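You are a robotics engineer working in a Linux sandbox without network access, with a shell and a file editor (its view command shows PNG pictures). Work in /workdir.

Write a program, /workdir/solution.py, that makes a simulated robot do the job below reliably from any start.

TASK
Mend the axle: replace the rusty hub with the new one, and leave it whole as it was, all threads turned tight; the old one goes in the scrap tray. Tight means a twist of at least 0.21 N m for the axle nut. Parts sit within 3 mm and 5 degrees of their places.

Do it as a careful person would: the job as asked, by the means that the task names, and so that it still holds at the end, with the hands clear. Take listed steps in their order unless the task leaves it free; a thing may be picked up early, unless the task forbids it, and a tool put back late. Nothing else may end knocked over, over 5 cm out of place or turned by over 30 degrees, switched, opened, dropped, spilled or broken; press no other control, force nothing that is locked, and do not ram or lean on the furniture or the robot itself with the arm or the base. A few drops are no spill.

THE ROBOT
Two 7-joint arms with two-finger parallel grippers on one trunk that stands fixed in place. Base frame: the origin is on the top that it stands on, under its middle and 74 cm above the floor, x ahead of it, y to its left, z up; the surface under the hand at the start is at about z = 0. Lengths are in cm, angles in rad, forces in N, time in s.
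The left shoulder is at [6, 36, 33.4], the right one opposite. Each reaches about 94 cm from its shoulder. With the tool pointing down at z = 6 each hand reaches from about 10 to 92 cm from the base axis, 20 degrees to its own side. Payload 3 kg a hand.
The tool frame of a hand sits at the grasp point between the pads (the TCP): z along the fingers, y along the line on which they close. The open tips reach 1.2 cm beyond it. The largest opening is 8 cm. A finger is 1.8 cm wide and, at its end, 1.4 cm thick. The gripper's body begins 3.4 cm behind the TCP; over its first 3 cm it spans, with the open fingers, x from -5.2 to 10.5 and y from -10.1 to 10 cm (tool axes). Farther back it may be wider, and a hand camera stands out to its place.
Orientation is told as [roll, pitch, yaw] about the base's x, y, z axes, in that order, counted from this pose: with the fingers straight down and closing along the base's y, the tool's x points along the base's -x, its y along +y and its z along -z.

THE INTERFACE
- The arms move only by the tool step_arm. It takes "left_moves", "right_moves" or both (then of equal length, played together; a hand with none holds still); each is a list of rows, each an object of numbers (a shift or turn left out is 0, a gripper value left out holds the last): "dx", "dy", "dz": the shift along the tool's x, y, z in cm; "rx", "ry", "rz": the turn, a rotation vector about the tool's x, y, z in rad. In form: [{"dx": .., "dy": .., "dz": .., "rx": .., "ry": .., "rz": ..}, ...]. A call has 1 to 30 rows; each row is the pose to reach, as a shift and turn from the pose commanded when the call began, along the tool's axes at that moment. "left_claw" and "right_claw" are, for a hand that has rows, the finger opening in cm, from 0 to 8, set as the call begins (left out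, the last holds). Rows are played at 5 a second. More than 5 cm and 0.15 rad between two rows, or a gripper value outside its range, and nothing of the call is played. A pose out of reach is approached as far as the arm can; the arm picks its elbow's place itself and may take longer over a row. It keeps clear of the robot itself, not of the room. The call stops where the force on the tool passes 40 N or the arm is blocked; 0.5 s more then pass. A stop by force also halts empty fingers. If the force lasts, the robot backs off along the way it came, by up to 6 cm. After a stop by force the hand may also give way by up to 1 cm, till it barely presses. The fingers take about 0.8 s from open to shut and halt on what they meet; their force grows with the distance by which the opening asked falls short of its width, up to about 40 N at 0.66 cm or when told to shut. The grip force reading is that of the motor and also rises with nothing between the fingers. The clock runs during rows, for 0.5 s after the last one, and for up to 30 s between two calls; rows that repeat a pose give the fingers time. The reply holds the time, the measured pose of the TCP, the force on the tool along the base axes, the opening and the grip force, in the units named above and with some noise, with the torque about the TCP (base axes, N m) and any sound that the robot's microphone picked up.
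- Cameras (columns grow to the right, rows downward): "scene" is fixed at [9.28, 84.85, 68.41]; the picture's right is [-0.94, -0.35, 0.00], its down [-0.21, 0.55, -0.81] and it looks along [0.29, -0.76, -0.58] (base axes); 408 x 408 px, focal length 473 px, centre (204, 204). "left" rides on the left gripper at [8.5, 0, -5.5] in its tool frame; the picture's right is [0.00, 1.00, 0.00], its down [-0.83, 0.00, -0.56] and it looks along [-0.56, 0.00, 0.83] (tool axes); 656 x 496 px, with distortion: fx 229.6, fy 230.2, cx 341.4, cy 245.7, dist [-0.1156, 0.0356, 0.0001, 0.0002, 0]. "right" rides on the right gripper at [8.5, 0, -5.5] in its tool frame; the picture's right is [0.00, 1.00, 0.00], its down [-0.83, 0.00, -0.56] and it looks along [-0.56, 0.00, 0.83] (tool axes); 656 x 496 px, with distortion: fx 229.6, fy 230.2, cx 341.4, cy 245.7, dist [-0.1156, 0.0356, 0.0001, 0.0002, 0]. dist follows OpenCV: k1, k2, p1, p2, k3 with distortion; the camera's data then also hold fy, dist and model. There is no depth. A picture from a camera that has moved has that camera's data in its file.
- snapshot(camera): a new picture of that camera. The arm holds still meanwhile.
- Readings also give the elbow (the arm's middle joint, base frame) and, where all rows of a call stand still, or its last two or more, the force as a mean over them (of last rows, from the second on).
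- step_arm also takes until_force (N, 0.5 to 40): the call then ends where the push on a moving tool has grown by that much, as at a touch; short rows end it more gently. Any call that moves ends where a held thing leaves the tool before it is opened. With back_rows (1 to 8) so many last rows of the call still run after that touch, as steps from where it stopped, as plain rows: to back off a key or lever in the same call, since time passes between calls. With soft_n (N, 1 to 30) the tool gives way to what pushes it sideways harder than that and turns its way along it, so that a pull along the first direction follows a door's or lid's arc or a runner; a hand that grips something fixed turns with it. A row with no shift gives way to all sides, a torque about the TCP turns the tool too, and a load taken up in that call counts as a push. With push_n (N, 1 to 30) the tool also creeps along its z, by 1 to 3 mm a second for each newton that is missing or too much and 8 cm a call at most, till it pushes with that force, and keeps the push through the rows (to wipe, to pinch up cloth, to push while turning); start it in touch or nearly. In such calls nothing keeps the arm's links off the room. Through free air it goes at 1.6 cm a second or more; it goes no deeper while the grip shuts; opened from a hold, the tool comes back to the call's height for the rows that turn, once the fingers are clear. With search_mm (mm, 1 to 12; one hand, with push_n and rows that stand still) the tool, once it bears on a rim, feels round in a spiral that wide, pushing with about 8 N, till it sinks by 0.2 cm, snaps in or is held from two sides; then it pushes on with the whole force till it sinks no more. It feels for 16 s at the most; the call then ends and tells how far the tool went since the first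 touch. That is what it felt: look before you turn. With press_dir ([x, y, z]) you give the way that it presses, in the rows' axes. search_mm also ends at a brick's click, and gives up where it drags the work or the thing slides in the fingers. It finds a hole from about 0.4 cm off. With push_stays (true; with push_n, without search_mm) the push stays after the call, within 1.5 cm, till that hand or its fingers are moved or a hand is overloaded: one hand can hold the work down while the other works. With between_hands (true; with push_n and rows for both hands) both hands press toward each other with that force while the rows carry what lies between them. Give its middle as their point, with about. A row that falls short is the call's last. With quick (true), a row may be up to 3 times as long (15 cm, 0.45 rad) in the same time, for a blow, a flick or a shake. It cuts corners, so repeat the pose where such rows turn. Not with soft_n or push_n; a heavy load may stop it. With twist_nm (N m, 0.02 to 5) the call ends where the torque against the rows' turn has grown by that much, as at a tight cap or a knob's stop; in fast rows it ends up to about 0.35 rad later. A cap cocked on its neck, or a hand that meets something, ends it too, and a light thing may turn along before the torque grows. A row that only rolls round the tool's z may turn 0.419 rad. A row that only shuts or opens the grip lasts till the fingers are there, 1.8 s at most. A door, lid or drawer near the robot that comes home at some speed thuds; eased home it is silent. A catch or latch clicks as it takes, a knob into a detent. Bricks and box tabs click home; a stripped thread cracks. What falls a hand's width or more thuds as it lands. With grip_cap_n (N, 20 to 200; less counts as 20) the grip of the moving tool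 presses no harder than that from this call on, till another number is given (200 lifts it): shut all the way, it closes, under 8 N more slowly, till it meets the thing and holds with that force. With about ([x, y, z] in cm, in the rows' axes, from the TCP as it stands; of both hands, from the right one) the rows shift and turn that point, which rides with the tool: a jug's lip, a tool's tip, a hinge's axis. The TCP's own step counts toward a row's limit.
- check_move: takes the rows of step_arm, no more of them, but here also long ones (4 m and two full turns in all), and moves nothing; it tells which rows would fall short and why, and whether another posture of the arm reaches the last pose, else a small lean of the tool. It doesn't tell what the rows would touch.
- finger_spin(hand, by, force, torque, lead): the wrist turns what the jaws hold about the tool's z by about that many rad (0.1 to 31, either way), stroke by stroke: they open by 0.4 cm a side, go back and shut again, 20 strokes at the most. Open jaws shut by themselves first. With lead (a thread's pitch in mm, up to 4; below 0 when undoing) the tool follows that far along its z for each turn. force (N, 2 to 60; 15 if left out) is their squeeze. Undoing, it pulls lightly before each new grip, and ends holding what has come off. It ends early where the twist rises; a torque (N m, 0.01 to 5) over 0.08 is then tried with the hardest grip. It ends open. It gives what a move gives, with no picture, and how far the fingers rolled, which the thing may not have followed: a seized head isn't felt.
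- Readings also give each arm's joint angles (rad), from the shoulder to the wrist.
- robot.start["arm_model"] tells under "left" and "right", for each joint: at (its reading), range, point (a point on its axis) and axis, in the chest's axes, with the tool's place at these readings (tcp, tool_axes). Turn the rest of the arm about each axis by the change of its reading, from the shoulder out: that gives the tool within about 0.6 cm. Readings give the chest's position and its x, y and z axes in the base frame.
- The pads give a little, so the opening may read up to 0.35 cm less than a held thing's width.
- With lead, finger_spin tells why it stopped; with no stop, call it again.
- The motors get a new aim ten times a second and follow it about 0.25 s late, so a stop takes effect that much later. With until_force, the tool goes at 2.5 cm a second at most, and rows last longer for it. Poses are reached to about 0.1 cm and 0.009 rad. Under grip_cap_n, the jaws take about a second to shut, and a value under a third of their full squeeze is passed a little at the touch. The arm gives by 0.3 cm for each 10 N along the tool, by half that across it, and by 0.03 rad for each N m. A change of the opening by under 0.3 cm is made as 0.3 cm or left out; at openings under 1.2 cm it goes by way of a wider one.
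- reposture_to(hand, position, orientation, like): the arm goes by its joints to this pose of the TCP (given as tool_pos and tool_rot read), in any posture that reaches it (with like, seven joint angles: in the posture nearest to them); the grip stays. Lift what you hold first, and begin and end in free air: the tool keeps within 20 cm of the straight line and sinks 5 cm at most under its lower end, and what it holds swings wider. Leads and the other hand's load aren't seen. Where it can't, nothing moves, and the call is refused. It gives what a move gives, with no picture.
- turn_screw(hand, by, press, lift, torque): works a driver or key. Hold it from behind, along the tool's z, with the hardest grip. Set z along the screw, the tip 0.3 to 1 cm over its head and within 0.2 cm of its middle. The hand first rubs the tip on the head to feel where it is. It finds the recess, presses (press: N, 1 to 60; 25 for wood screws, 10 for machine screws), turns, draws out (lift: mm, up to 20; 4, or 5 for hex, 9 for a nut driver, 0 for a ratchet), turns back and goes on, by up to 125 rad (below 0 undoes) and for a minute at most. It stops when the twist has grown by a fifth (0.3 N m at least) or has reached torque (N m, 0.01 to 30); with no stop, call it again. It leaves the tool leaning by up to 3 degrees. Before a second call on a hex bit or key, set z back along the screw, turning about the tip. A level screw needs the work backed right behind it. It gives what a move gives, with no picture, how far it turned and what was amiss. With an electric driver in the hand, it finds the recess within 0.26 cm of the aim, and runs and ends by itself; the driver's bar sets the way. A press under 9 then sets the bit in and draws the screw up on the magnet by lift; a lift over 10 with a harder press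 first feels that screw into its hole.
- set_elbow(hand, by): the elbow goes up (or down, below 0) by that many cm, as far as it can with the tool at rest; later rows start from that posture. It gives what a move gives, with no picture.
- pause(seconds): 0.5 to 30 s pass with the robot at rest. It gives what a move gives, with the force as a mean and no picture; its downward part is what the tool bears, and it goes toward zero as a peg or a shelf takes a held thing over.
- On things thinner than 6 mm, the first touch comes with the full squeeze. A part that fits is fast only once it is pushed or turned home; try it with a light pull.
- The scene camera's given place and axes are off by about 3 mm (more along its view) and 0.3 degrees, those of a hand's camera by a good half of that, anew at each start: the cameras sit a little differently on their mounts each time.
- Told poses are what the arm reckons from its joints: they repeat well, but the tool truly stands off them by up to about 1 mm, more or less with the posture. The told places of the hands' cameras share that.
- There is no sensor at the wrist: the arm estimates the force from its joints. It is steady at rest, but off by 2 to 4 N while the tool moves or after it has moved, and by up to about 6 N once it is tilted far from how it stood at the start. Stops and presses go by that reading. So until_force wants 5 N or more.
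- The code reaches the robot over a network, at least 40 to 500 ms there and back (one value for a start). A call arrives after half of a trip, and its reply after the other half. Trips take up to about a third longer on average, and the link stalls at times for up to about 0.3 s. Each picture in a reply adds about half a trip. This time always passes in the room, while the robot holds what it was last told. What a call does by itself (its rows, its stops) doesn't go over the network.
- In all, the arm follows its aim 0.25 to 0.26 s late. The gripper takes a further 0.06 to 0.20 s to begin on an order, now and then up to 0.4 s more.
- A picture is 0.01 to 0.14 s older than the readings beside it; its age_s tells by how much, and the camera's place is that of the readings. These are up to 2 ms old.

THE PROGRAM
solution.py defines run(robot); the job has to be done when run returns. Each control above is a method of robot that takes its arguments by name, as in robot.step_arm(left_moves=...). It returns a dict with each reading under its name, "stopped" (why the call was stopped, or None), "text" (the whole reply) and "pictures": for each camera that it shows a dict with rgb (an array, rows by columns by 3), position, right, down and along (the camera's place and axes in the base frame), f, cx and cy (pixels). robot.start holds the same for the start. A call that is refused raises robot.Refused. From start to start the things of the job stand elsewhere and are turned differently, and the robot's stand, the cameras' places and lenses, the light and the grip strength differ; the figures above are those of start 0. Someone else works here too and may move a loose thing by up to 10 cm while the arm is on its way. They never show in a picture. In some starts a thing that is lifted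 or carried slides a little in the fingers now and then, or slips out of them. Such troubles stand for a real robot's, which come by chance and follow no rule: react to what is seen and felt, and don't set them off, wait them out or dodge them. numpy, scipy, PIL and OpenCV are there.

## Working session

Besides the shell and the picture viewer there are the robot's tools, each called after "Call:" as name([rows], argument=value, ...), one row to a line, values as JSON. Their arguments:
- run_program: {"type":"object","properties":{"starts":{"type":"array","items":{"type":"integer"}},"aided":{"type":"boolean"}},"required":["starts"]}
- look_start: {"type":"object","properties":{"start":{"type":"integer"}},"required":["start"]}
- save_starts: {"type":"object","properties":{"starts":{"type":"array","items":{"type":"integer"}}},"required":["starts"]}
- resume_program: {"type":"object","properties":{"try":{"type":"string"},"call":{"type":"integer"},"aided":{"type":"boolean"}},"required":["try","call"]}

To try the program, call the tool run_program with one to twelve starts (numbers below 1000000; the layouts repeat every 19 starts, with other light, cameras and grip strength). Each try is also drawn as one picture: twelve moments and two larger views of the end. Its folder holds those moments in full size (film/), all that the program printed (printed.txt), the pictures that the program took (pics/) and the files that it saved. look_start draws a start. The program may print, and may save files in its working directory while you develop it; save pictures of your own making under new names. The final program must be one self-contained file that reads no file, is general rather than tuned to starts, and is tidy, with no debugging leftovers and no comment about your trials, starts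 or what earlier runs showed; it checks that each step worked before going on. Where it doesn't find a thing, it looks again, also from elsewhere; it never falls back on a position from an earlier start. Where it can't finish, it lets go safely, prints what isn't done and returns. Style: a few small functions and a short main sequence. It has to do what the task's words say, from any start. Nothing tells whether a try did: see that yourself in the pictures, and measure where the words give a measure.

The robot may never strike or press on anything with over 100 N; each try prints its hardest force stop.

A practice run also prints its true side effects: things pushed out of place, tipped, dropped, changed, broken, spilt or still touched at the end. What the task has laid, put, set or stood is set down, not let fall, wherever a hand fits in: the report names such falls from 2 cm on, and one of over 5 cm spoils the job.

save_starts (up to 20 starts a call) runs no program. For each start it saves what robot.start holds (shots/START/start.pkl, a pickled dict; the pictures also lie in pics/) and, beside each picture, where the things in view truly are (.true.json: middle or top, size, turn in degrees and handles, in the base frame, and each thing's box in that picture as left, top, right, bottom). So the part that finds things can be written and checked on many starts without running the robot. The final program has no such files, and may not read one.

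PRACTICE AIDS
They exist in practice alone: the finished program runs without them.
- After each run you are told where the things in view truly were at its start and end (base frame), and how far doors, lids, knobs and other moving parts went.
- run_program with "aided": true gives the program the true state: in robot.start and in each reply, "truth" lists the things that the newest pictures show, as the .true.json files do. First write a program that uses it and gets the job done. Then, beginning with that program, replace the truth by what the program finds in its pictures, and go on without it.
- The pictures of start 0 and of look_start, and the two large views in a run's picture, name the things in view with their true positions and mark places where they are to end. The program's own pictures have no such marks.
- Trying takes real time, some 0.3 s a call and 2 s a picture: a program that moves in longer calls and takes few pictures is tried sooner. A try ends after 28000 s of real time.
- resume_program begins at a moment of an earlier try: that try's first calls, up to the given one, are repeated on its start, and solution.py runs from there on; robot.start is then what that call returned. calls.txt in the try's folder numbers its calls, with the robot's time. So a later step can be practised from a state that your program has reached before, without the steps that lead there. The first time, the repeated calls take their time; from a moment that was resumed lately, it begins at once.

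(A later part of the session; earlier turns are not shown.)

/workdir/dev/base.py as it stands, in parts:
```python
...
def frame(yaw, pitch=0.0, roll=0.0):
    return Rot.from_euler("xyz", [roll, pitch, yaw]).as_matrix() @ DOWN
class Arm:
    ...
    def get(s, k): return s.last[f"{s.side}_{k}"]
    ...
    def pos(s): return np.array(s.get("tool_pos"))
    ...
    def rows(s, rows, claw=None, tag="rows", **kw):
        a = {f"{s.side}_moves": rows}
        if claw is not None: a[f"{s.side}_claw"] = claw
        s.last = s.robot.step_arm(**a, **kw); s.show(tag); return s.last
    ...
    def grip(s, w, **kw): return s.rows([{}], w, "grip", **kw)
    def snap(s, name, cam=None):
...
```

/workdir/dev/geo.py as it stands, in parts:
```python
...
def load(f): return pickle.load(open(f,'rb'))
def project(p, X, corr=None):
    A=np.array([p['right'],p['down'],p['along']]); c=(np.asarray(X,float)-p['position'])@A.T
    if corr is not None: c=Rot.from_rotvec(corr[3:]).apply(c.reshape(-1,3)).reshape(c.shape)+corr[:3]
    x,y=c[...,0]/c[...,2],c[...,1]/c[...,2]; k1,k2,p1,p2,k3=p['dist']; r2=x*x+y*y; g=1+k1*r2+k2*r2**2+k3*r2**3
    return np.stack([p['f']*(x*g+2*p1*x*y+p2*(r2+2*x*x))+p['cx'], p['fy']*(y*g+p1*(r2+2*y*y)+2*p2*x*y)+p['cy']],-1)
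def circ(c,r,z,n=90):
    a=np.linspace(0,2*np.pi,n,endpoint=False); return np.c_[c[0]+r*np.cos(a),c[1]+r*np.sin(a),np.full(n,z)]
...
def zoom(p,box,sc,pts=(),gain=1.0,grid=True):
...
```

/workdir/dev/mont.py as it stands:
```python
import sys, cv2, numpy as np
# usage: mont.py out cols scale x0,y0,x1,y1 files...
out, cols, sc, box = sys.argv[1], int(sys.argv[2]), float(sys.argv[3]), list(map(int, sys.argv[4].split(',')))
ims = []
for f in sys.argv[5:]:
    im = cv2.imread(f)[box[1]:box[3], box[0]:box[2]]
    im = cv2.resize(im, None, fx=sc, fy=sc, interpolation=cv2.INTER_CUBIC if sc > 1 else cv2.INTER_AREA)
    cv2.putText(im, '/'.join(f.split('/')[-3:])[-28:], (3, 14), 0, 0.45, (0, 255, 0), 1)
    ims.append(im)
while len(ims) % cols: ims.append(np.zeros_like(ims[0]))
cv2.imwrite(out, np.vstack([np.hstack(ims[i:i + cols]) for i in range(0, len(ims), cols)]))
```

View /workdir/v/m.png

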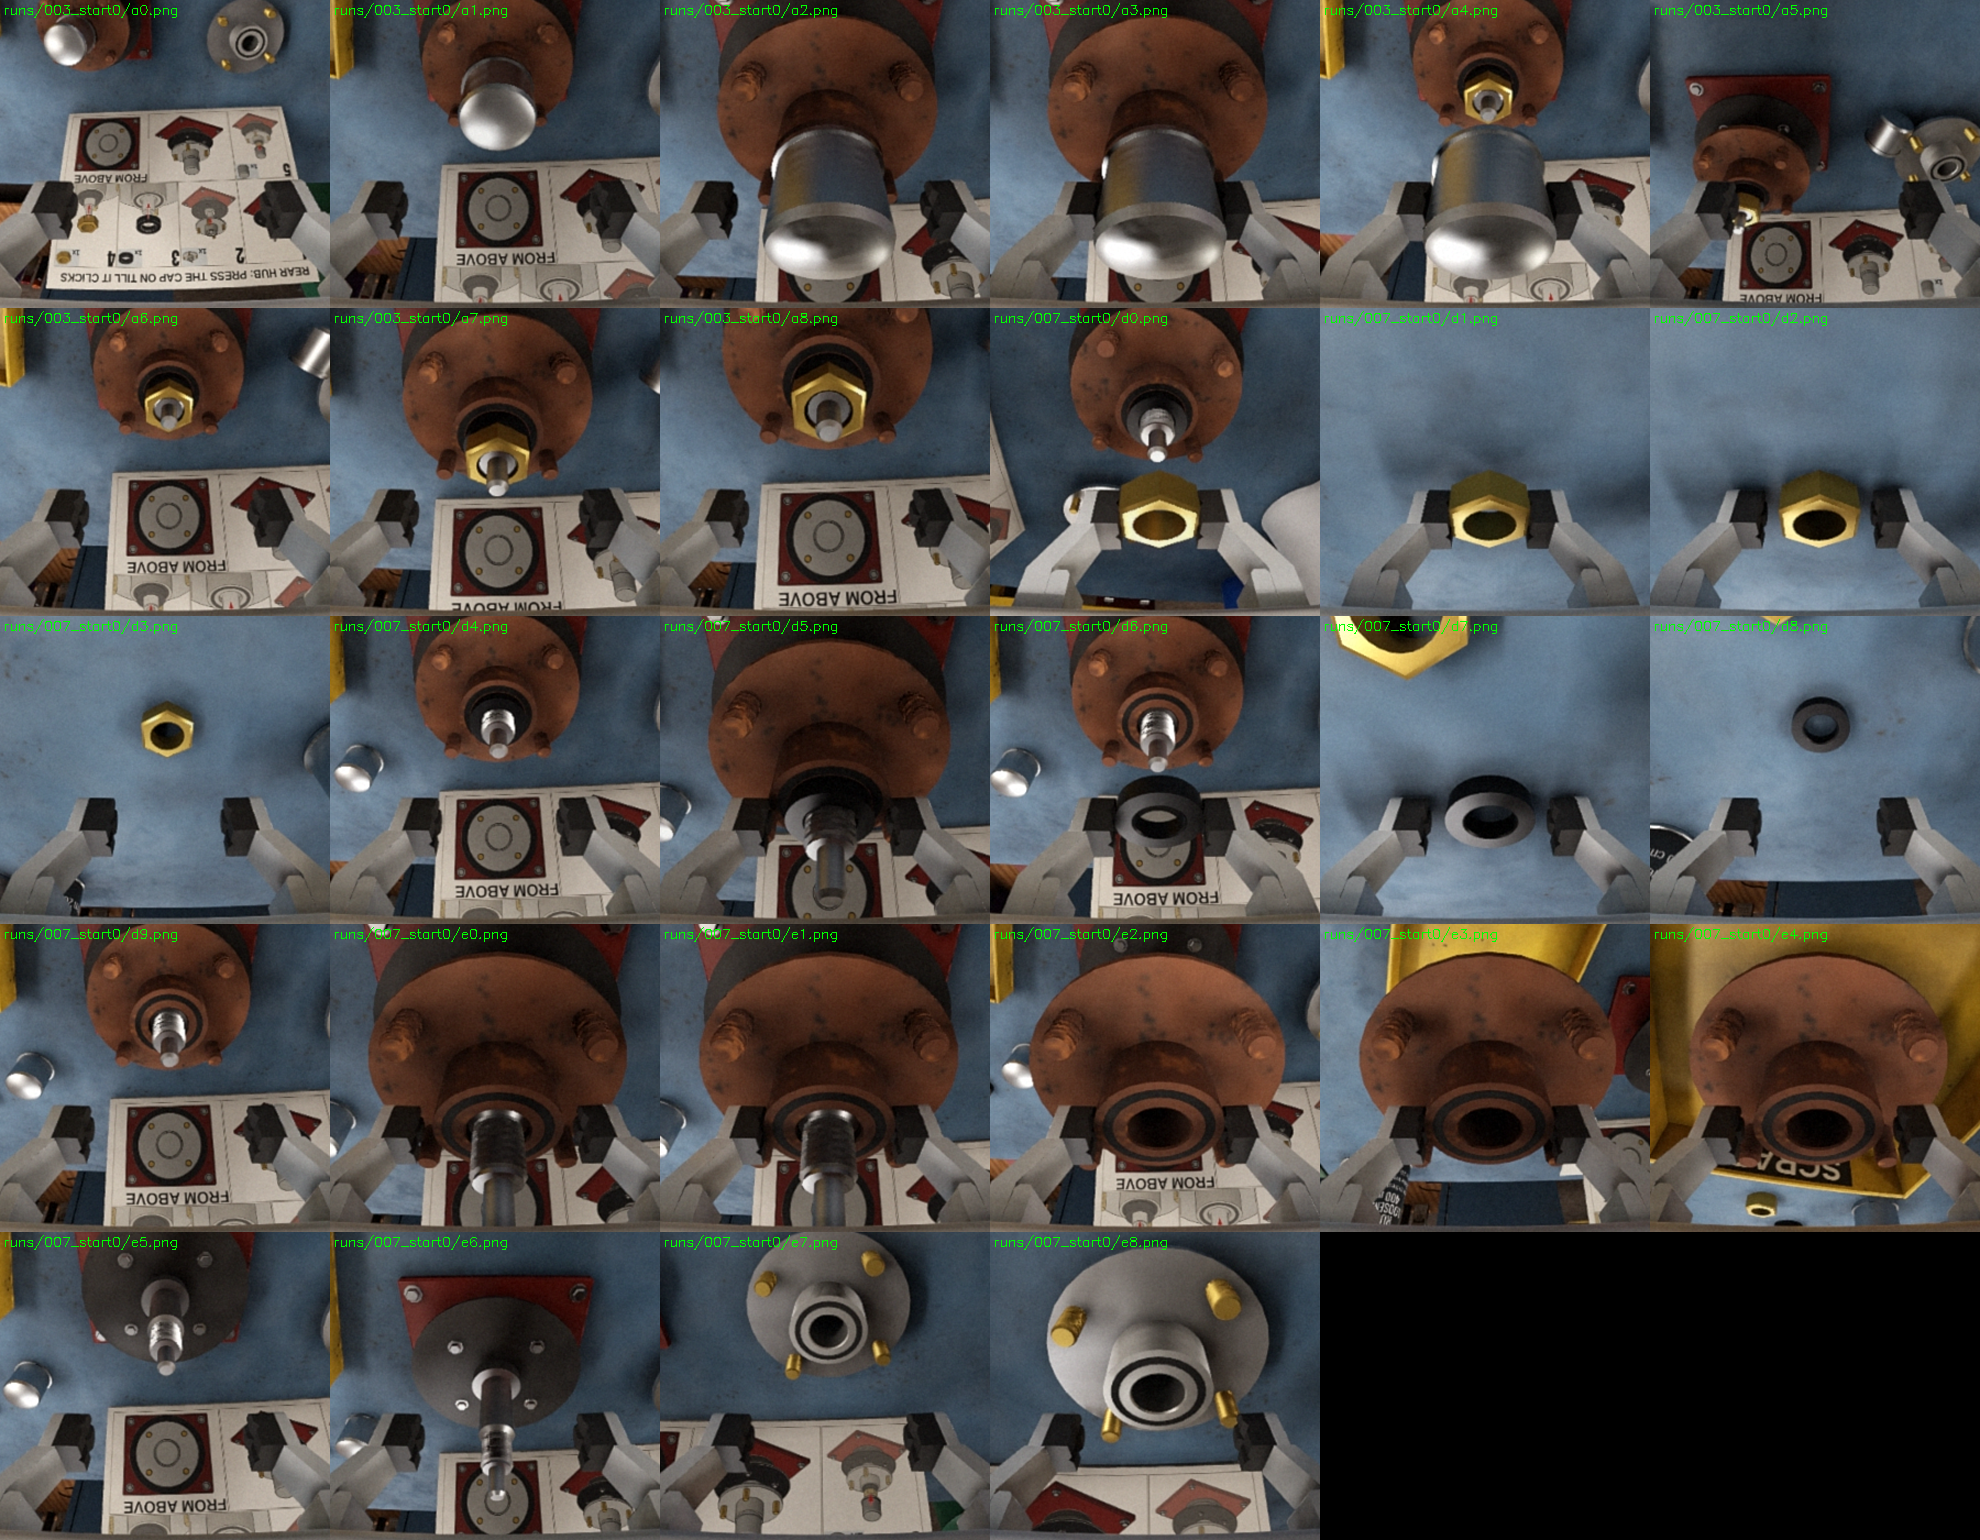

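```bash
cd /workdir; python3 dev/mont.py v/m.png 7 0.95 190,110,490,420 runs/008_start0/[fg][0-9].png runs/010_start0/h[0-9].png runs/011_start0/[ijk][0-9]*.png; ls runs/014_start19 runs/014_start19/pics | head -40; cat dev/e11.py | head -70
```

```text
runs/014_start19:
calls.txt
film
film.png
pics
printed.txt
solution.py

runs/014_start19/pics:
000_left.json
000_left.png
000_right.json
000_right.png
000_scene.json
000_scene.png
003_left.json
003_left.png
008_left.json
008_left.png
027_left.json
027_left.png
047_left.json
047_left.png
067_left.json
067_left.png
080_left.json
080_left.png
084_left.json
084_left.png
088_left.json
088_left.png
093_left.json
093_left.png
102_left.json
102_left.png
107_left.json
107_left.png
116_left.json
116_left.png
121_left.json
Arm.show=lambda s,t:None
def chk(robot, A, poses):
    R0=A.R; rows=[]
    for p,R in poses:
        rows.append(dict(zip(("dx", "dy", "dz", "rx", "ry", "rz"), map(float, np.r_[R0.T@(np.array(p)-A.pos), Rot.from_matrix(R0.T@R).as_rotvec()]))))
    r=robot.check_move(**{A.side+"_moves":rows})
    return r["text"].split("\n")[-1] if "every row is in reach" not in r["text"] else "ok"
def run(robot):
    L = Arm(robot, "left"); Rr=Arm(robot,"right")
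    Rr.go([40,-45,45],frame(0)); L.last=Rr.last; L.go([35,14,30],frame(0))
    out={}
    P=[(x,y) for x in (11,17,23,29,35) for y in (12,20,28,36,44) if np.hypot(x-6,y-36)>15]
    for A,base in ((L,(6,36)),(Rr,(6,-36))):
        for x,y in P:
            a=np.arctan2(y-base[1],x-base[0])
            for tilt,dys in ((0,(0,-1,-2,1,2,-3)),(.55,(0,-1,1) if A is L else (-2,2,-4))):
                for dy in dys:
                    yaw=a+dy*np.pi/4; R=frame(yaw,tilt)
                    out[A.side,x,y,tilt,dy]=chk(robot,A,[(A.pos,frame(yaw/2,tilt)),(A.pos,R),([x,y,16],R),([x,y,10],R),([x,y,5],R)])
        if A is L:
            L.go([40,40,45],frame(0)); L.go([20,70,50],frame(0.8)); Rr.last=L.last; Rr.go([35,14,30],frame(0.8)); robot.snapshot(camera="scene"); print(L.pos,Rr.pos)
    pickle.dump(out,open("reach.pkl","wb"))
```

View /workdir/v/m.png

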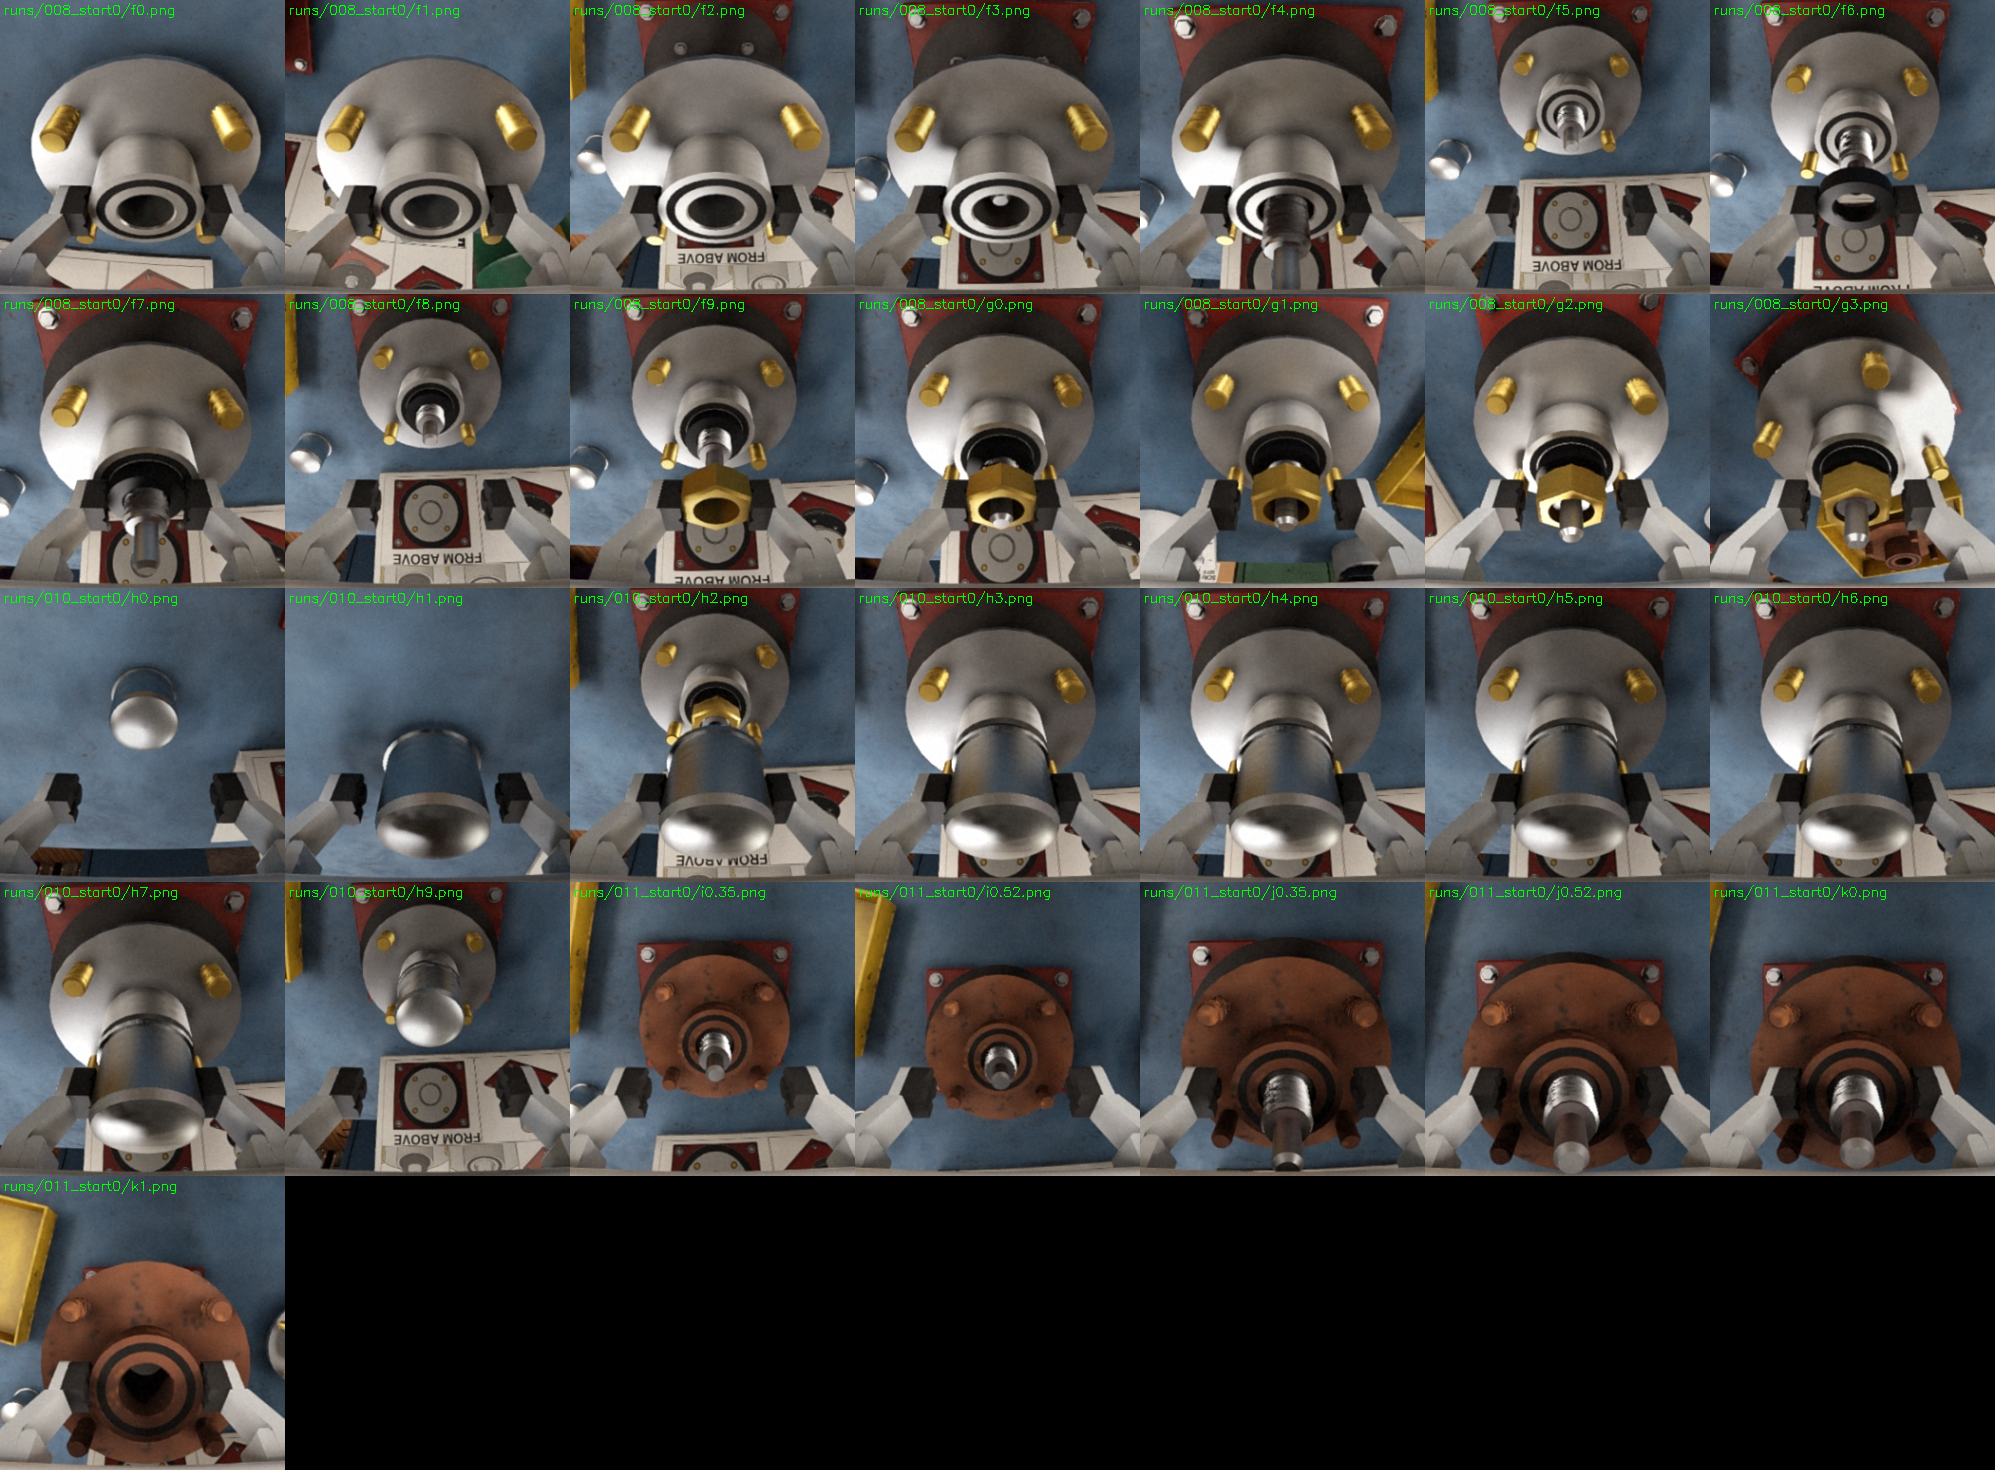

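```bash
cd /workdir; cat > dev/col.py <<'E'
import sys; sys.path.insert(0,'dev')
from geo import *
import glob
def samp(p,X):
    uv=project(p,X); ok=(uv[:,0]>1)&(uv[:,0]<654)&(uv[:,1]>1)&(uv[:,1]<295)
    c=cv2.GaussianBlur(p['rgb'],(0,0),1)[uv[ok,1].round().astype(int),uv[ok,0].round().astype(int)].astype(float)+4
    return c
def st(c):
    w=(c[:,0]-c[:,2])/(c[:,0]+c[:,2]); g=c[:,1]/c[:,0]
    return "w %5.2f %5.2f %5.2f g %4.2f %4.2f v %3d"%(*np.percentile(w,[10,50,90]),*np.percentile(g,[15,85]),np.median(c.max(1)))
for d in sorted(glob.glob('runs/01[67]_*')):
    D=load(d+'/data.pkl'); T={t['name']:t for k in D for t in D[k]['truth']}
    P=[D[k]['pic'] for k in ('s0','s1','s2','s3','s4')]
    a=T['rusty hub']['centre']; h=T['new hub']['centre']; t=T['scrap tray']['top']
    f=lambda X: st(np.vstack([samp(p,X) for p in P]))
    print(d[-7:],'| rust',f(circ(a,4.3,8.8)),'| hub',f(circ(h,3.9,2.6)),'| tray',f(circ(t,6,.4)),'| table',f(circ(h,9,0)))
E
python3 dev/col.py
```

```text
start37 | rust w  0.10  0.42  0.50 g 0.53 0.87 v  89 | hub w  0.08  0.11  0.18 g 0.85 0.92 v  89 | tray w  0.37  0.40  0.55 g 0.81 0.85 v 212 | table w -0.18 -0.14 -0.04 g 1.12 1.23 v  74Traceback (most recent call last):
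  File "/workdir/dev/col.py", line 14, in <module>
    a=T['rusty hub']['centre']; h=T['new hub']['centre']; t=T['scrap tray']['top']
                                                            ~~~~~~~~~~~~~~~^^^^^^^
KeyError: 'top'
```

```bash
cd /workdir; sed -i "s/t=T\['scrap tray'\]\['top'\]/t=T['scrap tray'].get('top') or T['scrap tray']['centre']/" dev/col.py; python3 dev/col.py | sed 's/  */ /g'; cat > dev/col2.py <<'E'
import cv2,numpy as np,sys
ims=[]
for f in sys.argv[1:]:
    im=cv2.imread(f)[:420]; c=cv2.GaussianBlur(im.astype(np.float32),(0,0),1)+4
    b,g,r=cv2.split(c); w=(r-b)/(r+b)
    o=im.copy(); o[(w<-.03)&(w>-.45)&(b>g)]=(0,255,0); o[(w>.3)&(g<.68*r)]=(255,0,255); o[(w>.3)&(g>=.68*r)]=(0,255,255)
    ims.append(cv2.resize(o,None,fx=.75,fy=.75,interpolation=cv2.INTER_AREA))
cv2.imwrite('v/m.png',np.vstack([np.hstack(ims[i:i+4]) for i in range(0,len(ims),4)]))
E
python3 dev/col2.py v/{3,5,8,9,10,14,15,17,31,37}_s1.png v/5_s2.png v/17_s3.png
```

```text
start37 | rust w 0.10 0.42 0.50 g 0.53 0.87 v 89 | hub w 0.08 0.11 0.18 g 0.85 0.92 v 89 | tray w 0.37 0.40 0.55 g 0.81 0.85 v 212 | table w -0.18 -0.14 -0.04 g 1.12 1.23 v 74
_start1 | rust w 0.07 0.43 0.48 g 0.55 0.86 v 94 | hub w 0.09 0.12 0.22 g 0.86 0.91 v 94 | tray w 0.42 0.52 0.62 g 0.74 0.80 v 192 | table w -0.17 -0.14 -0.11 g 1.16 1.23 v 91
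start10 | rust w 0.03 0.39 0.46 g 0.56 0.91 v 91 | hub w 0.03 0.08 0.14 g 0.88 0.96 v 87 | tray w 0.34 0.37 0.46 g 0.83 0.87 v 206 | table w -0.20 -0.17 -0.10 g 1.14 1.26 v 77
start14 | rust w 0.06 0.40 0.47 g 0.56 0.92 v 112 | hub w 0.04 0.09 0.14 g 0.88 0.95 v 111 | tray w 0.35 0.38 0.52 g 0.82 0.87 v 255 | table w -0.17 -0.13 -0.04 g 1.09 1.22 v 98
start15 | rust w 0.08 0.39 0.48 g 0.55 0.87 v 107 | hub w 0.07 0.10 0.17 g 0.88 0.94 v 97 | tray w 0.35 0.37 0.49 g 0.84 0.87 v 224 | table w -0.17 -0.13 -0.10 g 1.13 1.23 v 81
start17 | rust w 0.09 0.43 0.50 g 0.52 0.85 v 115 | hub w 0.11 0.13 0.19 g 0.84 0.88 v 107 | tray w 0.39 0.41 0.57 g 0.77 0.81 v 249 | table w -0.14 -0.12 -0.09 g 1.10 1.16 v 87
_start3 | rust w 0.11 0.45 0.50 g 0.53 0.84 v 94 | hub w 0.10 0.12 0.18 g 0.85 0.90 v 109 | tray w 0.42 0.45 0.58 g 0.79 0.82 v 231 | table w -0.14 -0.11 -0.08 g 1.11 1.19 v 94
start31 | rust w 0.04 0.37 0.44 g 0.59 0.93 v 112 | hub w 0.06 0.09 0.17 g 0.87 0.93 v 100 | tray w 0.39 0.45 0.60 g 0.77 0.82 v 187 | table w -0.19 -0.16 0.04 g 1.15 1.24 v 92
_start5 | rust w 0.04 0.39 0.47 g 0.56 0.93 v 86 | hub w 0.03 0.06 0.12 g 0.91 0.96 v 91 | tray w 0.43 0.50 0.57 g 0.81 0.84 v 186 | table w -0.21 -0.17 -0.13 g 1.17 1.28 v 84
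_start8 | rust w 0.06 0.41 0.46 g 0.57 0.92 v 111 | hub w 0.07 0.09 0.15 g 0.89 0.93 v 106 | tray w 0.39 0.43 0.55 g 0.80 0.83 v 227 | table w -0.18 -0.15 -0.11 g 1.16 1.24 v 89
_start9 | rust w 0.04 0.36 0.43 g 0.60 0.97 v 104 | hub w 0.04 0.06 0.12 g 0.93 0.97 v 91 | tray w 0.41 0.48 0.61 g 0.78 0.83 v 173 | table w -0.21 -0.18 -0.15 g 1.21 1.30 v 79
```

View /workdir/v/m.png

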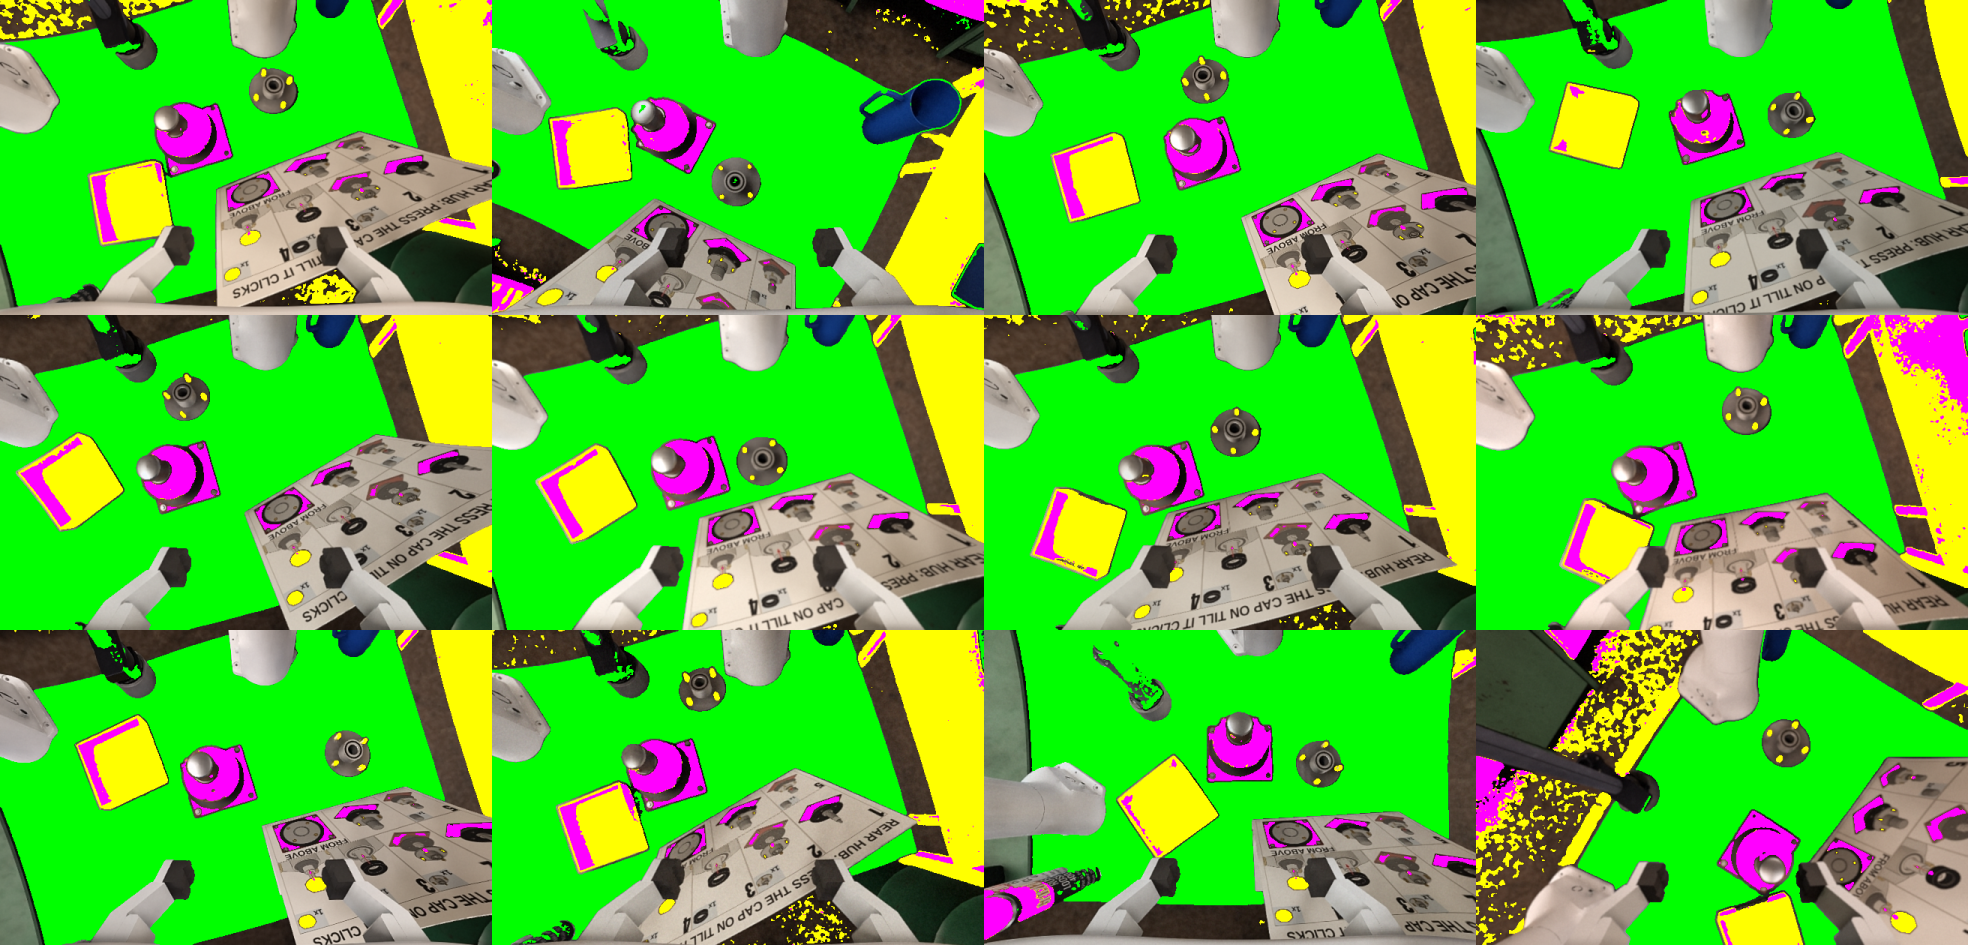

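```bash
cd /workdir; cat runs/008_start0/solution.py | sed -n '44,200p'; cut -c1-150 runs/008_start0/calls.txt | sed -n '90,146p'; grep -n truth runs/008_start0/printed.txt | tail -3
```

```text
import sys
def spin(robot, L, **kw):
    L.last=robot.finger_spin(hand=L.side, **kw); L.show("spin"); print(L.last["stopped"])
def run(robot):
    global WATCH
    L = Arm(robot, "left"); Y=np.radians(11)
    L.go([38.3,37.5,20],frame(0)); L.go([35,14,20],frame(0)); L.go([35,14,12.3],frame(0),step=2)
    L.go([35,14,10.5],frame(0),step=.1,until_force=6); L.go([35,14,20],frame(0))
    WATCH=("new",)
    L.go([38.3,37.5,20],frame(Y)); L.go([38.3,37.5,7],frame(Y)); L.go([38.3,37.5,5.3],frame(Y),step=.5); L.grip(0); L.snap("f0")
    L.go([38.3,37.5,22],frame(Y)); L.snap("f1"); L.go([35,14,22],frame(0)); L.go([35,14,21],frame(0)); L.snap("f2")
    L.go([35,14,16],frame(0),step=.4,until_force=8); L.snap("f3")
    L.go([35,14,11],frame(0),step=.3,until_force=8); L.snap("f4")
    L.grip(6.5); L.go([35,14,20],frame(0)); L.snap("f5")
    WATCH=("spacer",)
    L.go([53.97,-13.92,20],frame(0),claw=5); L.go([53.97,-13.92,3],frame(0)); L.go([53.97,-13.92,1.35],frame(0),step=.3); L.grip(0)
    L.go([53.97,-13.92,20],frame(0)); L.go([35,14,20],frame(0)); L.go([35,14,16.5],frame(0)); L.snap("f6")
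    L.go([35,14,12.3],frame(0),step=.2,until_force=6); L.snap("f7"); L.grip(5); L.go([35,14,20],frame(0)); L.snap("f8")
    WATCH=("nut",)
    L.go([46.07,-15.97,20],frame(0),claw=5); L.go([46.07,-15.97,3],frame(0)); L.go([46.07,-15.97,1.35],frame(0),step=.3); L.grip(0)
    L.go([46.07,-15.97,20],frame(0)); L.go([35,14,20],frame(0)); L.go([35,14,17],frame(0)); L.snap("f9")
    L.go([35,14,14],frame(0),step=.2,until_force=6); L.snap("g0")
    spin(robot,L,by=6.28,force=30,lead=1.5,torque=.35); L.snap("g1")
    for i in range(3):
        spin(robot,L,by=18.85,force=30,lead=1.5,torque=.35); L.snap(f"g{i+2}")
        if L.last["stopped"]: break
90 368.1 s step_arm
91 368.5 s snapshot
92 370.2 s step_arm
93 370.7 s snapshot
94 372.4 s step_arm
95 374.7 s step_arm
96 376.4 s step_arm
97 379.1 s step_arm
98 380.7 s step_arm
99 382.8 s step_arm
100 384.6 s step_arm
101 386.3 s step_arm
102 388.2 s step_arm
103 388.6 s snapshot
104 391.6 s step_arm
105 392.1 s snapshot
106 394.5 s step_arm
107 396.4 s step_arm
108 396.9 s snapshot
109 400.7 s step_arm
110 401.1 s snapshot
111 405.4 s step_arm
112 405.9 s snapshot
113 407.3 s step_arm
114 408.8 s step_arm
115 409.2 s snapshot
116 413.1 s step_arm
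117 415.0 s step_arm
118 417.9 s step_arm
119 419.8 s step_arm
120 421.9 s step_arm
121 424.8 s step_arm
122 426.0 s step_arm
123 426.5 s snapshot
124 432.1 s step_arm
125 432.5 s snapshot
126 434.0 s step_arm
127 435.5 s step_arm
128 435.9 s snapshot
129 439.8 s step_arm
130 442.5 s step_arm
131 444.7 s step_arm
132 446.2 s step_arm
133 448.2 s step_arm
134 451.2 s step_arm
135 452.3 s step_arm
136 452.7 s snapshot
137 456.8 s step_arm
138 457.2 s snapshot
139 477.4 s finger_spin
140 477.9 s snapshot
141 544.7 s finger_spin
142 545.1 s snapshot
143 618.2 s finger_spin
144 618.7 s snapshot
49:   truth: [('axle nut', [35.0, 14.0, 13.8], 90.0, 0)]
53:   truth: [('axle nut', [35.0, 14.0, 13.3], 179.0, 0)]
57:   truth: [('axle nut', [35.0, 14.0, 13.0], 85.0, 0)]
```

```bash
cd /workdir; cat > dev/e13.py <<'E'
Arm.show=lambda s,t:None
class A3(Arm):
    def sync(s): s.p,s.Q=s.pos,s.R
    def to(s,p,R=None,claw=None,step=4,hold=1,**kw):
        R=s.Q if R is None else R
        d=s.Q.T@(np.array(p,float)-s.p); w=Rot.from_matrix(s.Q.T@R).as_rotvec()
        n=min(30-hold,int(max(1,np.ceil(np.linalg.norm(d)/step),np.ceil(np.linalg.norm(w)/.14))))
        r=s.rows([dict(zip(("dx","dy","dz","rx","ry","rz"),map(float,np.r_[d,w]*min(1,(i+1)/n)))) for i in range(n+hold)],claw,**kw)
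        s.p,s.Q=np.array(p,float),R
        if r["stopped"] or "push_n" in kw: s.sync()
        return r
    def say(s,tag): print(tag,s.pos.round(2),s.get("wrist_force"),s.get("opening"),(s.last["stopped"] or "")[:130])
def run(robot):
    L=A3(robot,"left"); L.sync(); c=np.array([35,14,0.]); F=frame(0)
    def trial(name,offs,z0,z1,zs):
        for o in offs:
            o=np.r_[o,0]; L.to(c+[0,0,z0+1],F); L.to(c+o+[0,0,z0],F); L.to(c+o+[0,0,z1],F,step=.2,until_force=7); L.say(f"{name} {o[:2]}")
            if L.pos[2]>zs and np.abs(o).max()>=.15:
                L.rows([{}]*2,push_n=10,search_mm=4); L.sync(); L.say("    search")
            L.to(L.p+[0,0,.6],F,step=.3); L.to(c+[0,0,z0],F,step=.5)
    trial("spacer",[(0,0),(.08,0),(0,.08),(-.15,0),(0,-.15),(.25,0),(0,.35)],15.2,12.3,12.9)
    L.snap("t0")
    L.to(c+[0,0,12.3],F,step=.2,until_force=7); L.say("final"); L.grip(5); L.to(c+[0,0,20],F)
    L.to([46.07,-15.97,20],F,claw=5); L.to([46.07,-15.97,3],F); L.to([46.07,-15.97,1.35],F,step=.3); L.grip(0)
    L.to([46.07,-15.97,20],F); L.to([35,14,20],F)
    trial("nut",[(0,0),(.08,0),(0,.08),(-.15,0),(0,-.15),(.25,0),(0,.35)],15.6,14,14.6)
    L.to(c+[.15,0,15.6],F); L.to(c+[.15,0,14],F,step=.2,until_force=7); L.say("nut off-centre")
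    for i in range(2):
        L.last=robot.finger_spin(hand="left",by=6.28,force=30,lead=1.5,torque=.35); L.say("spin"); L.snap(f"t{i+1}")
E
cat dev/base.py dev/e13.py > solution.py
```

```text
(no output)
```

Call:
resume_program(try="008_start0", call=122, aided=true)

```text
start 0: the program ran to its end; ended at 661 s after 93 calls; force stops 4, the hardest at 133 N; side effects: none; picture: runs/018_start0/film.png
truly, at the start (base frame, cm): new hub middle [38.3, 37.5, 2.6], turned 101.0 degrees; dust cap middle [35.0, 14.0, 13.7], turned -90.0 degrees; rusty hub middle [35.0, 14.0, 8.8], turned -90.0 degrees; scrap tray top [26.4, -10.0, 0.4], turned -105.0 degrees; wheel hub leaflet middle [62.7, 27.0, 13.3], turned -88.0 degrees
truly, at the end (base frame, cm): new hub middle [35.0, 14.0, 8.8], turned 89.0 degrees; thrust spacer middle [35.0, 14.0, 11.9], turned -90.0 degrees; axle nut middle [35.0, 14.0, 13.7], turned 90.0 degrees; dust cap middle [48.0, -3.9, 2.2], turned -90.0 degrees; rusty hub middle [26.4, -10.1, 3.0], turned -91.0 degrees; scrap tray top [26.4, -10.0, 0.4], turned -105.0 degrees; scrap tray middle [26.4, -10.0, 1.8], turned -105.0 degrees; wheel hub leaflet middle [62.7, 27.0, 13.3], turned -88.0 degrees; rust loosener can middle [68.0, -29.0, 11.0], turned -110.0 degrees; brake cleaner can middle [69.0, -38.0, 9.8], turned -78.0 degrees
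ce on the tool changed by as much as was asked; the commanded pose now lies on the row's line
nut [0.   0.08] [35.03 14.   14.71] [-0.3, -2.2, 1.0] 2.94 stopped in row 7 (left hand): the force on the tool changed by as much as was asked; the commanded pose now lies on the row's line
nut [-0.15  0.  ] [34.86 14.11 15.01] [-0.4, 0.9, 0.4] 2.94 stopped in row 5 (left hand): the force on the tool changed by as much as was asked; the commanded pose now lies on the row's line
    search [34.96 14.   14.77] [-0.9, 2.8, 2.2] 2.94 stopped in row 2 (left hand): it sank and bears again, or is held from two sides; the commanded pose is now the measured one
nut [ 0.   -0.15] [34.96 13.96 14.77] [-2.6, 5.0, 2.6] 2.94 stopped in row 6 (left hand): the force on the tool changed by as much as was asked; the commanded pose now lies on the row's line
    search [34.96 13.97 14.77] [-0.4, 2.0, 1.2] 2.94 stopped in row 2 (left hand): it sank and bears again, or is held from two sides; the commanded pose is now the measured one
nut [0.25 0.  ] [35.34 13.96 15.06] [-0.1, 0.8, 2.3] 2.94 stopped in row 5 (left hand): the force on the tool changed by as much as was asked; the commanded pose now lies on the row's line
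    search [34.96 13.98 14.8 ] [0.3, 1.4, 1.9] 2.93 stopped in row 2 (left hand): it sank and bears again, or is held from two sides; the commanded pose is now the measured one
nut [0.   0.35] [35.08 14.31 15.1 ] [-0.4, 1.9, 2.1] 2.94 stopped in row 5 (left hand): the force on the tool changed by as much as was asked; the commanded pose now lies on the row's line
    search [34.94 13.99 14.81] [-0.9, 1.1, 2.8] 2.93 stopped in row 2 (left hand): it sank and bears again, or is held from two sides; the commanded pose is now the measured one
nut off-centre [35.17 13.95 15.11] [1.2, 1.6, 1.7] 2.93 stopped in row 4 (left hand): the force on the tool changed by as much as was asked; the commanded pose now lies on the row's line
spin [34.89 13.99 15.03] [0.4, 0.0, 0.7] 4.54 
   truth: [('new hub', [35.0, 14.0, 8.8], 89.0, 0), ('thrust spacer', [35.0, 14.0, 11.9], -90.0, 0), ('axle nut', [35.0, 14.0, 13.9], 90.0, 0), ('dust cap', [48.0, -3.9, 2.2], -90.0, 0), ('rusty hub', [26.4, -10.1, 3.0], -91.0, 0)]
spin [35.03 13.99 14.84] [0.3, 1.7, 0.9] 4.56 
   truth: [('new hub', [35.0, 14.0, 8.8], 89.0, 0), ('thrust spacer', [35.0, 14.0, 11.9], -90.0, 0), ('axle nut', [35.0, 14.0, 13.7], 90.0, 0), ('dust cap', [48.0, -3.9, 2.2], -90.0, 0), ('rusty hub', [26.4, -10.1, 3.0], -91.0, 0)]
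```

```bash
cd /workdir; sed 's/stopped in row [0-9]* (left hand)://' runs/018_start0/printed.txt | cut -c1-110 | head -20
```

```text
spacer [0 0] [34.99 13.97 12.65] [-1.4, 1.2, 2.8] 3.5  the force on the tool changed by as much as was asked; 
spacer [0.08 0.  ] [35.08 14.01 12.63] [-0.4, 1.7, 3.5] 3.5  the force on the tool changed by as much as was a
spacer [0.   0.08] [35.05 14.06 12.63] [0.1, -0.1, 0.8] 3.5  the force on the tool changed by as much as was a
spacer [-0.15  0.  ] [34.96 13.96 14.39] [3.6, 3.0, 0.0] 3.5  the force on the tool changed by as much as was 
    search [35.01 13.93 12.66] [-0.1, 2.1, 0.7] 3.5  the force on the tool passed its limit at 42 N (the readi
spacer [ 0.   -0.15] [35.04 13.92 12.63] [-0.4, 0.4, 1.8] 3.5  the force on the tool changed by as much as was
spacer [0.25 0.  ] [35.25 13.98 14.62] [-0.5, 2.3, 1.4] 3.5  the force on the tool changed by as much as was a
    search [35.1  13.95 12.64] [-1.1, 1.1, 1.6] 3.5  the force on the tool passed its limit at 57 N (the readi
spacer [0.   0.35] [35.02 14.34 14.68] [-0.7, 1.8, 0.9] 3.5  the force on the tool changed by as much as was a
    search [35.02 14.01 12.61] [-0.3, 0.7, 4.4] 3.5  it sank and bears again, or is held from two sides; the c
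   truth: [('new hub', [35.0, 14.0, 8.8], 89.0, 0), ('thrust spacer', [34.9, 14.0, 14.5], -90.0, 0), ('axle nu
final [35.02 13.97 12.62] [0.9, 0.5, 1.1] 3.5  the force on the tool changed by as much as was asked; the comm
nut [0 0] [35.02 13.98 14.66] [-0.3, 0.7, 1.7] 2.94  the force on the tool changed by as much as was asked; th
nut [0.08 0.  ] [35.03 13.99 14.71] [0.0, 1.9, 3.3] 2.94  the force on the tool changed by as much as was aske
nut [0.   0.08] [35.03 14.   14.71] [-0.3, -2.2, 1.0] 2.94  the force on the tool changed by as much as was as
nut [-0.15  0.  ] [34.86 14.11 15.01] [-0.4, 0.9, 0.4] 2.94  the force on the tool changed by as much as was a
    search [34.96 14.   14.77] [-0.9, 2.8, 2.2] 2.94  it sank and bears again, or is held from two sides; the 
nut [ 0.   -0.15] [34.96 13.96 14.77] [-2.6, 5.0, 2.6] 2.94  the force on the tool changed by as much as was a
    search [34.96 13.97 14.77] [-0.4, 2.0, 1.2] 2.94  it sank and bears again, or is held from two sides; the 
nut [0.25 0.  ] [35.34 13.96 15.06] [-0.1, 0.8, 2.3] 2.94  the force on the tool changed by as much as was ask
```

```bash
cd /workdir; cat > dev/z1.py <<'E'
import sys; sys.path.insert(0,'dev')
from geo import *
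def T(d,n): return [t for t in d['truth'] if t['name']==n][0]
ims=[]
d=load('runs/010_start0/h1.pkl'); c=T(d,'dust cap')['centre']; print(c)
ims.append(zoom(d['pic'],(260,240,420,400),4,[project(d['pic'],circ(c,r,z,40)) for r,z in ((2.35,0),(2.35,3.9))],gain=.7))
d=load('runs/003_start0/a5.pkl'); print(T(d,'dust cap'))
ims.append(zoom(d['pic'],(365,215,445,295),8,gain=.7))
d=load('runs/007_start0/d2.pkl'); c=T(d,'axle nut')['centre']
ims.append(zoom(d['pic'],(290,275,397,382),6,[project(d['pic'],circ(c,r,z,30)) for r,z in ((1.0,1.4),(1.5,1.4))],gain=.7)[:640,:640])
d=load('runs/007_start0/e6.pkl'); c=(35,14)
ims.append(zoom(d['pic'],(235,170,448,383),3,[project(d['pic'],circ(c,r,z,40)) for r,z in ((7.4,4.9),(2,6.2))],gain=.6))
im=cv2.imread('shots/0/pics/000_scene.png'); import json; print(json.load(open('shots/0/pics/000_scene.true.json'))) 
ims=[cv2.resize(i,(640,640)) for i in ims]
cv2.imwrite('v/m.png',np.vstack([np.hstack(ims[:2]),np.hstack(ims[2:4])]))
E
python3 dev/z1.py | cut -c1-700
```

```text
[48.0, -3.9, 2.2]
{'name': 'dust cap', 'centre': [34.2, 29.9, 2.3], 'size': [4.7, 4.7, 4.4], 'yaw': 70.0, 'tilt': 90, 'foot_top_z': [-0.8, 5.5]}
{'time_s': 0.0, 'things': [{'name': 'new hub', 'centre': [38.3, 37.5, 2.6], 'size': [12.2, 12.2, 5.2], 'yaw': 101.0, 'tilt': 0, 'foot_top_z': [0.0, 5.2], 'box': [110, 302, 180, 361]}, {'name': 'dust cap', 'centre': [35.0, 14.0, 13.7], 'size': [4.7, 4.7, 4.4], 'yaw': -90.0, 'tilt': 0, 'foot_top_z': [11.5, 15.9], 'box': [196, 194, 222, 225]}, {'name': 'rusty hub', 'centre': [35.0, 14.0, 8.8], 'size': [12.2, 12.2, 5.2], 'yaw': -90.0, 'tilt': 0, 'foot_top_z': [6.2, 11.4], 'box': [179, 206, 239, 250]}, {'name': 'scrap tray', 'top': [26.4, -10.0, 0.4], 'size': [17.6, 17.6], 'yaw': -105.0}, {'name': 'wheel hub leaflet', 'centre': [62.7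, 27.0, 13.3], 'size': [42.0, 19.3, 26.5], 'yaw': -88.0, 'tilt':
```

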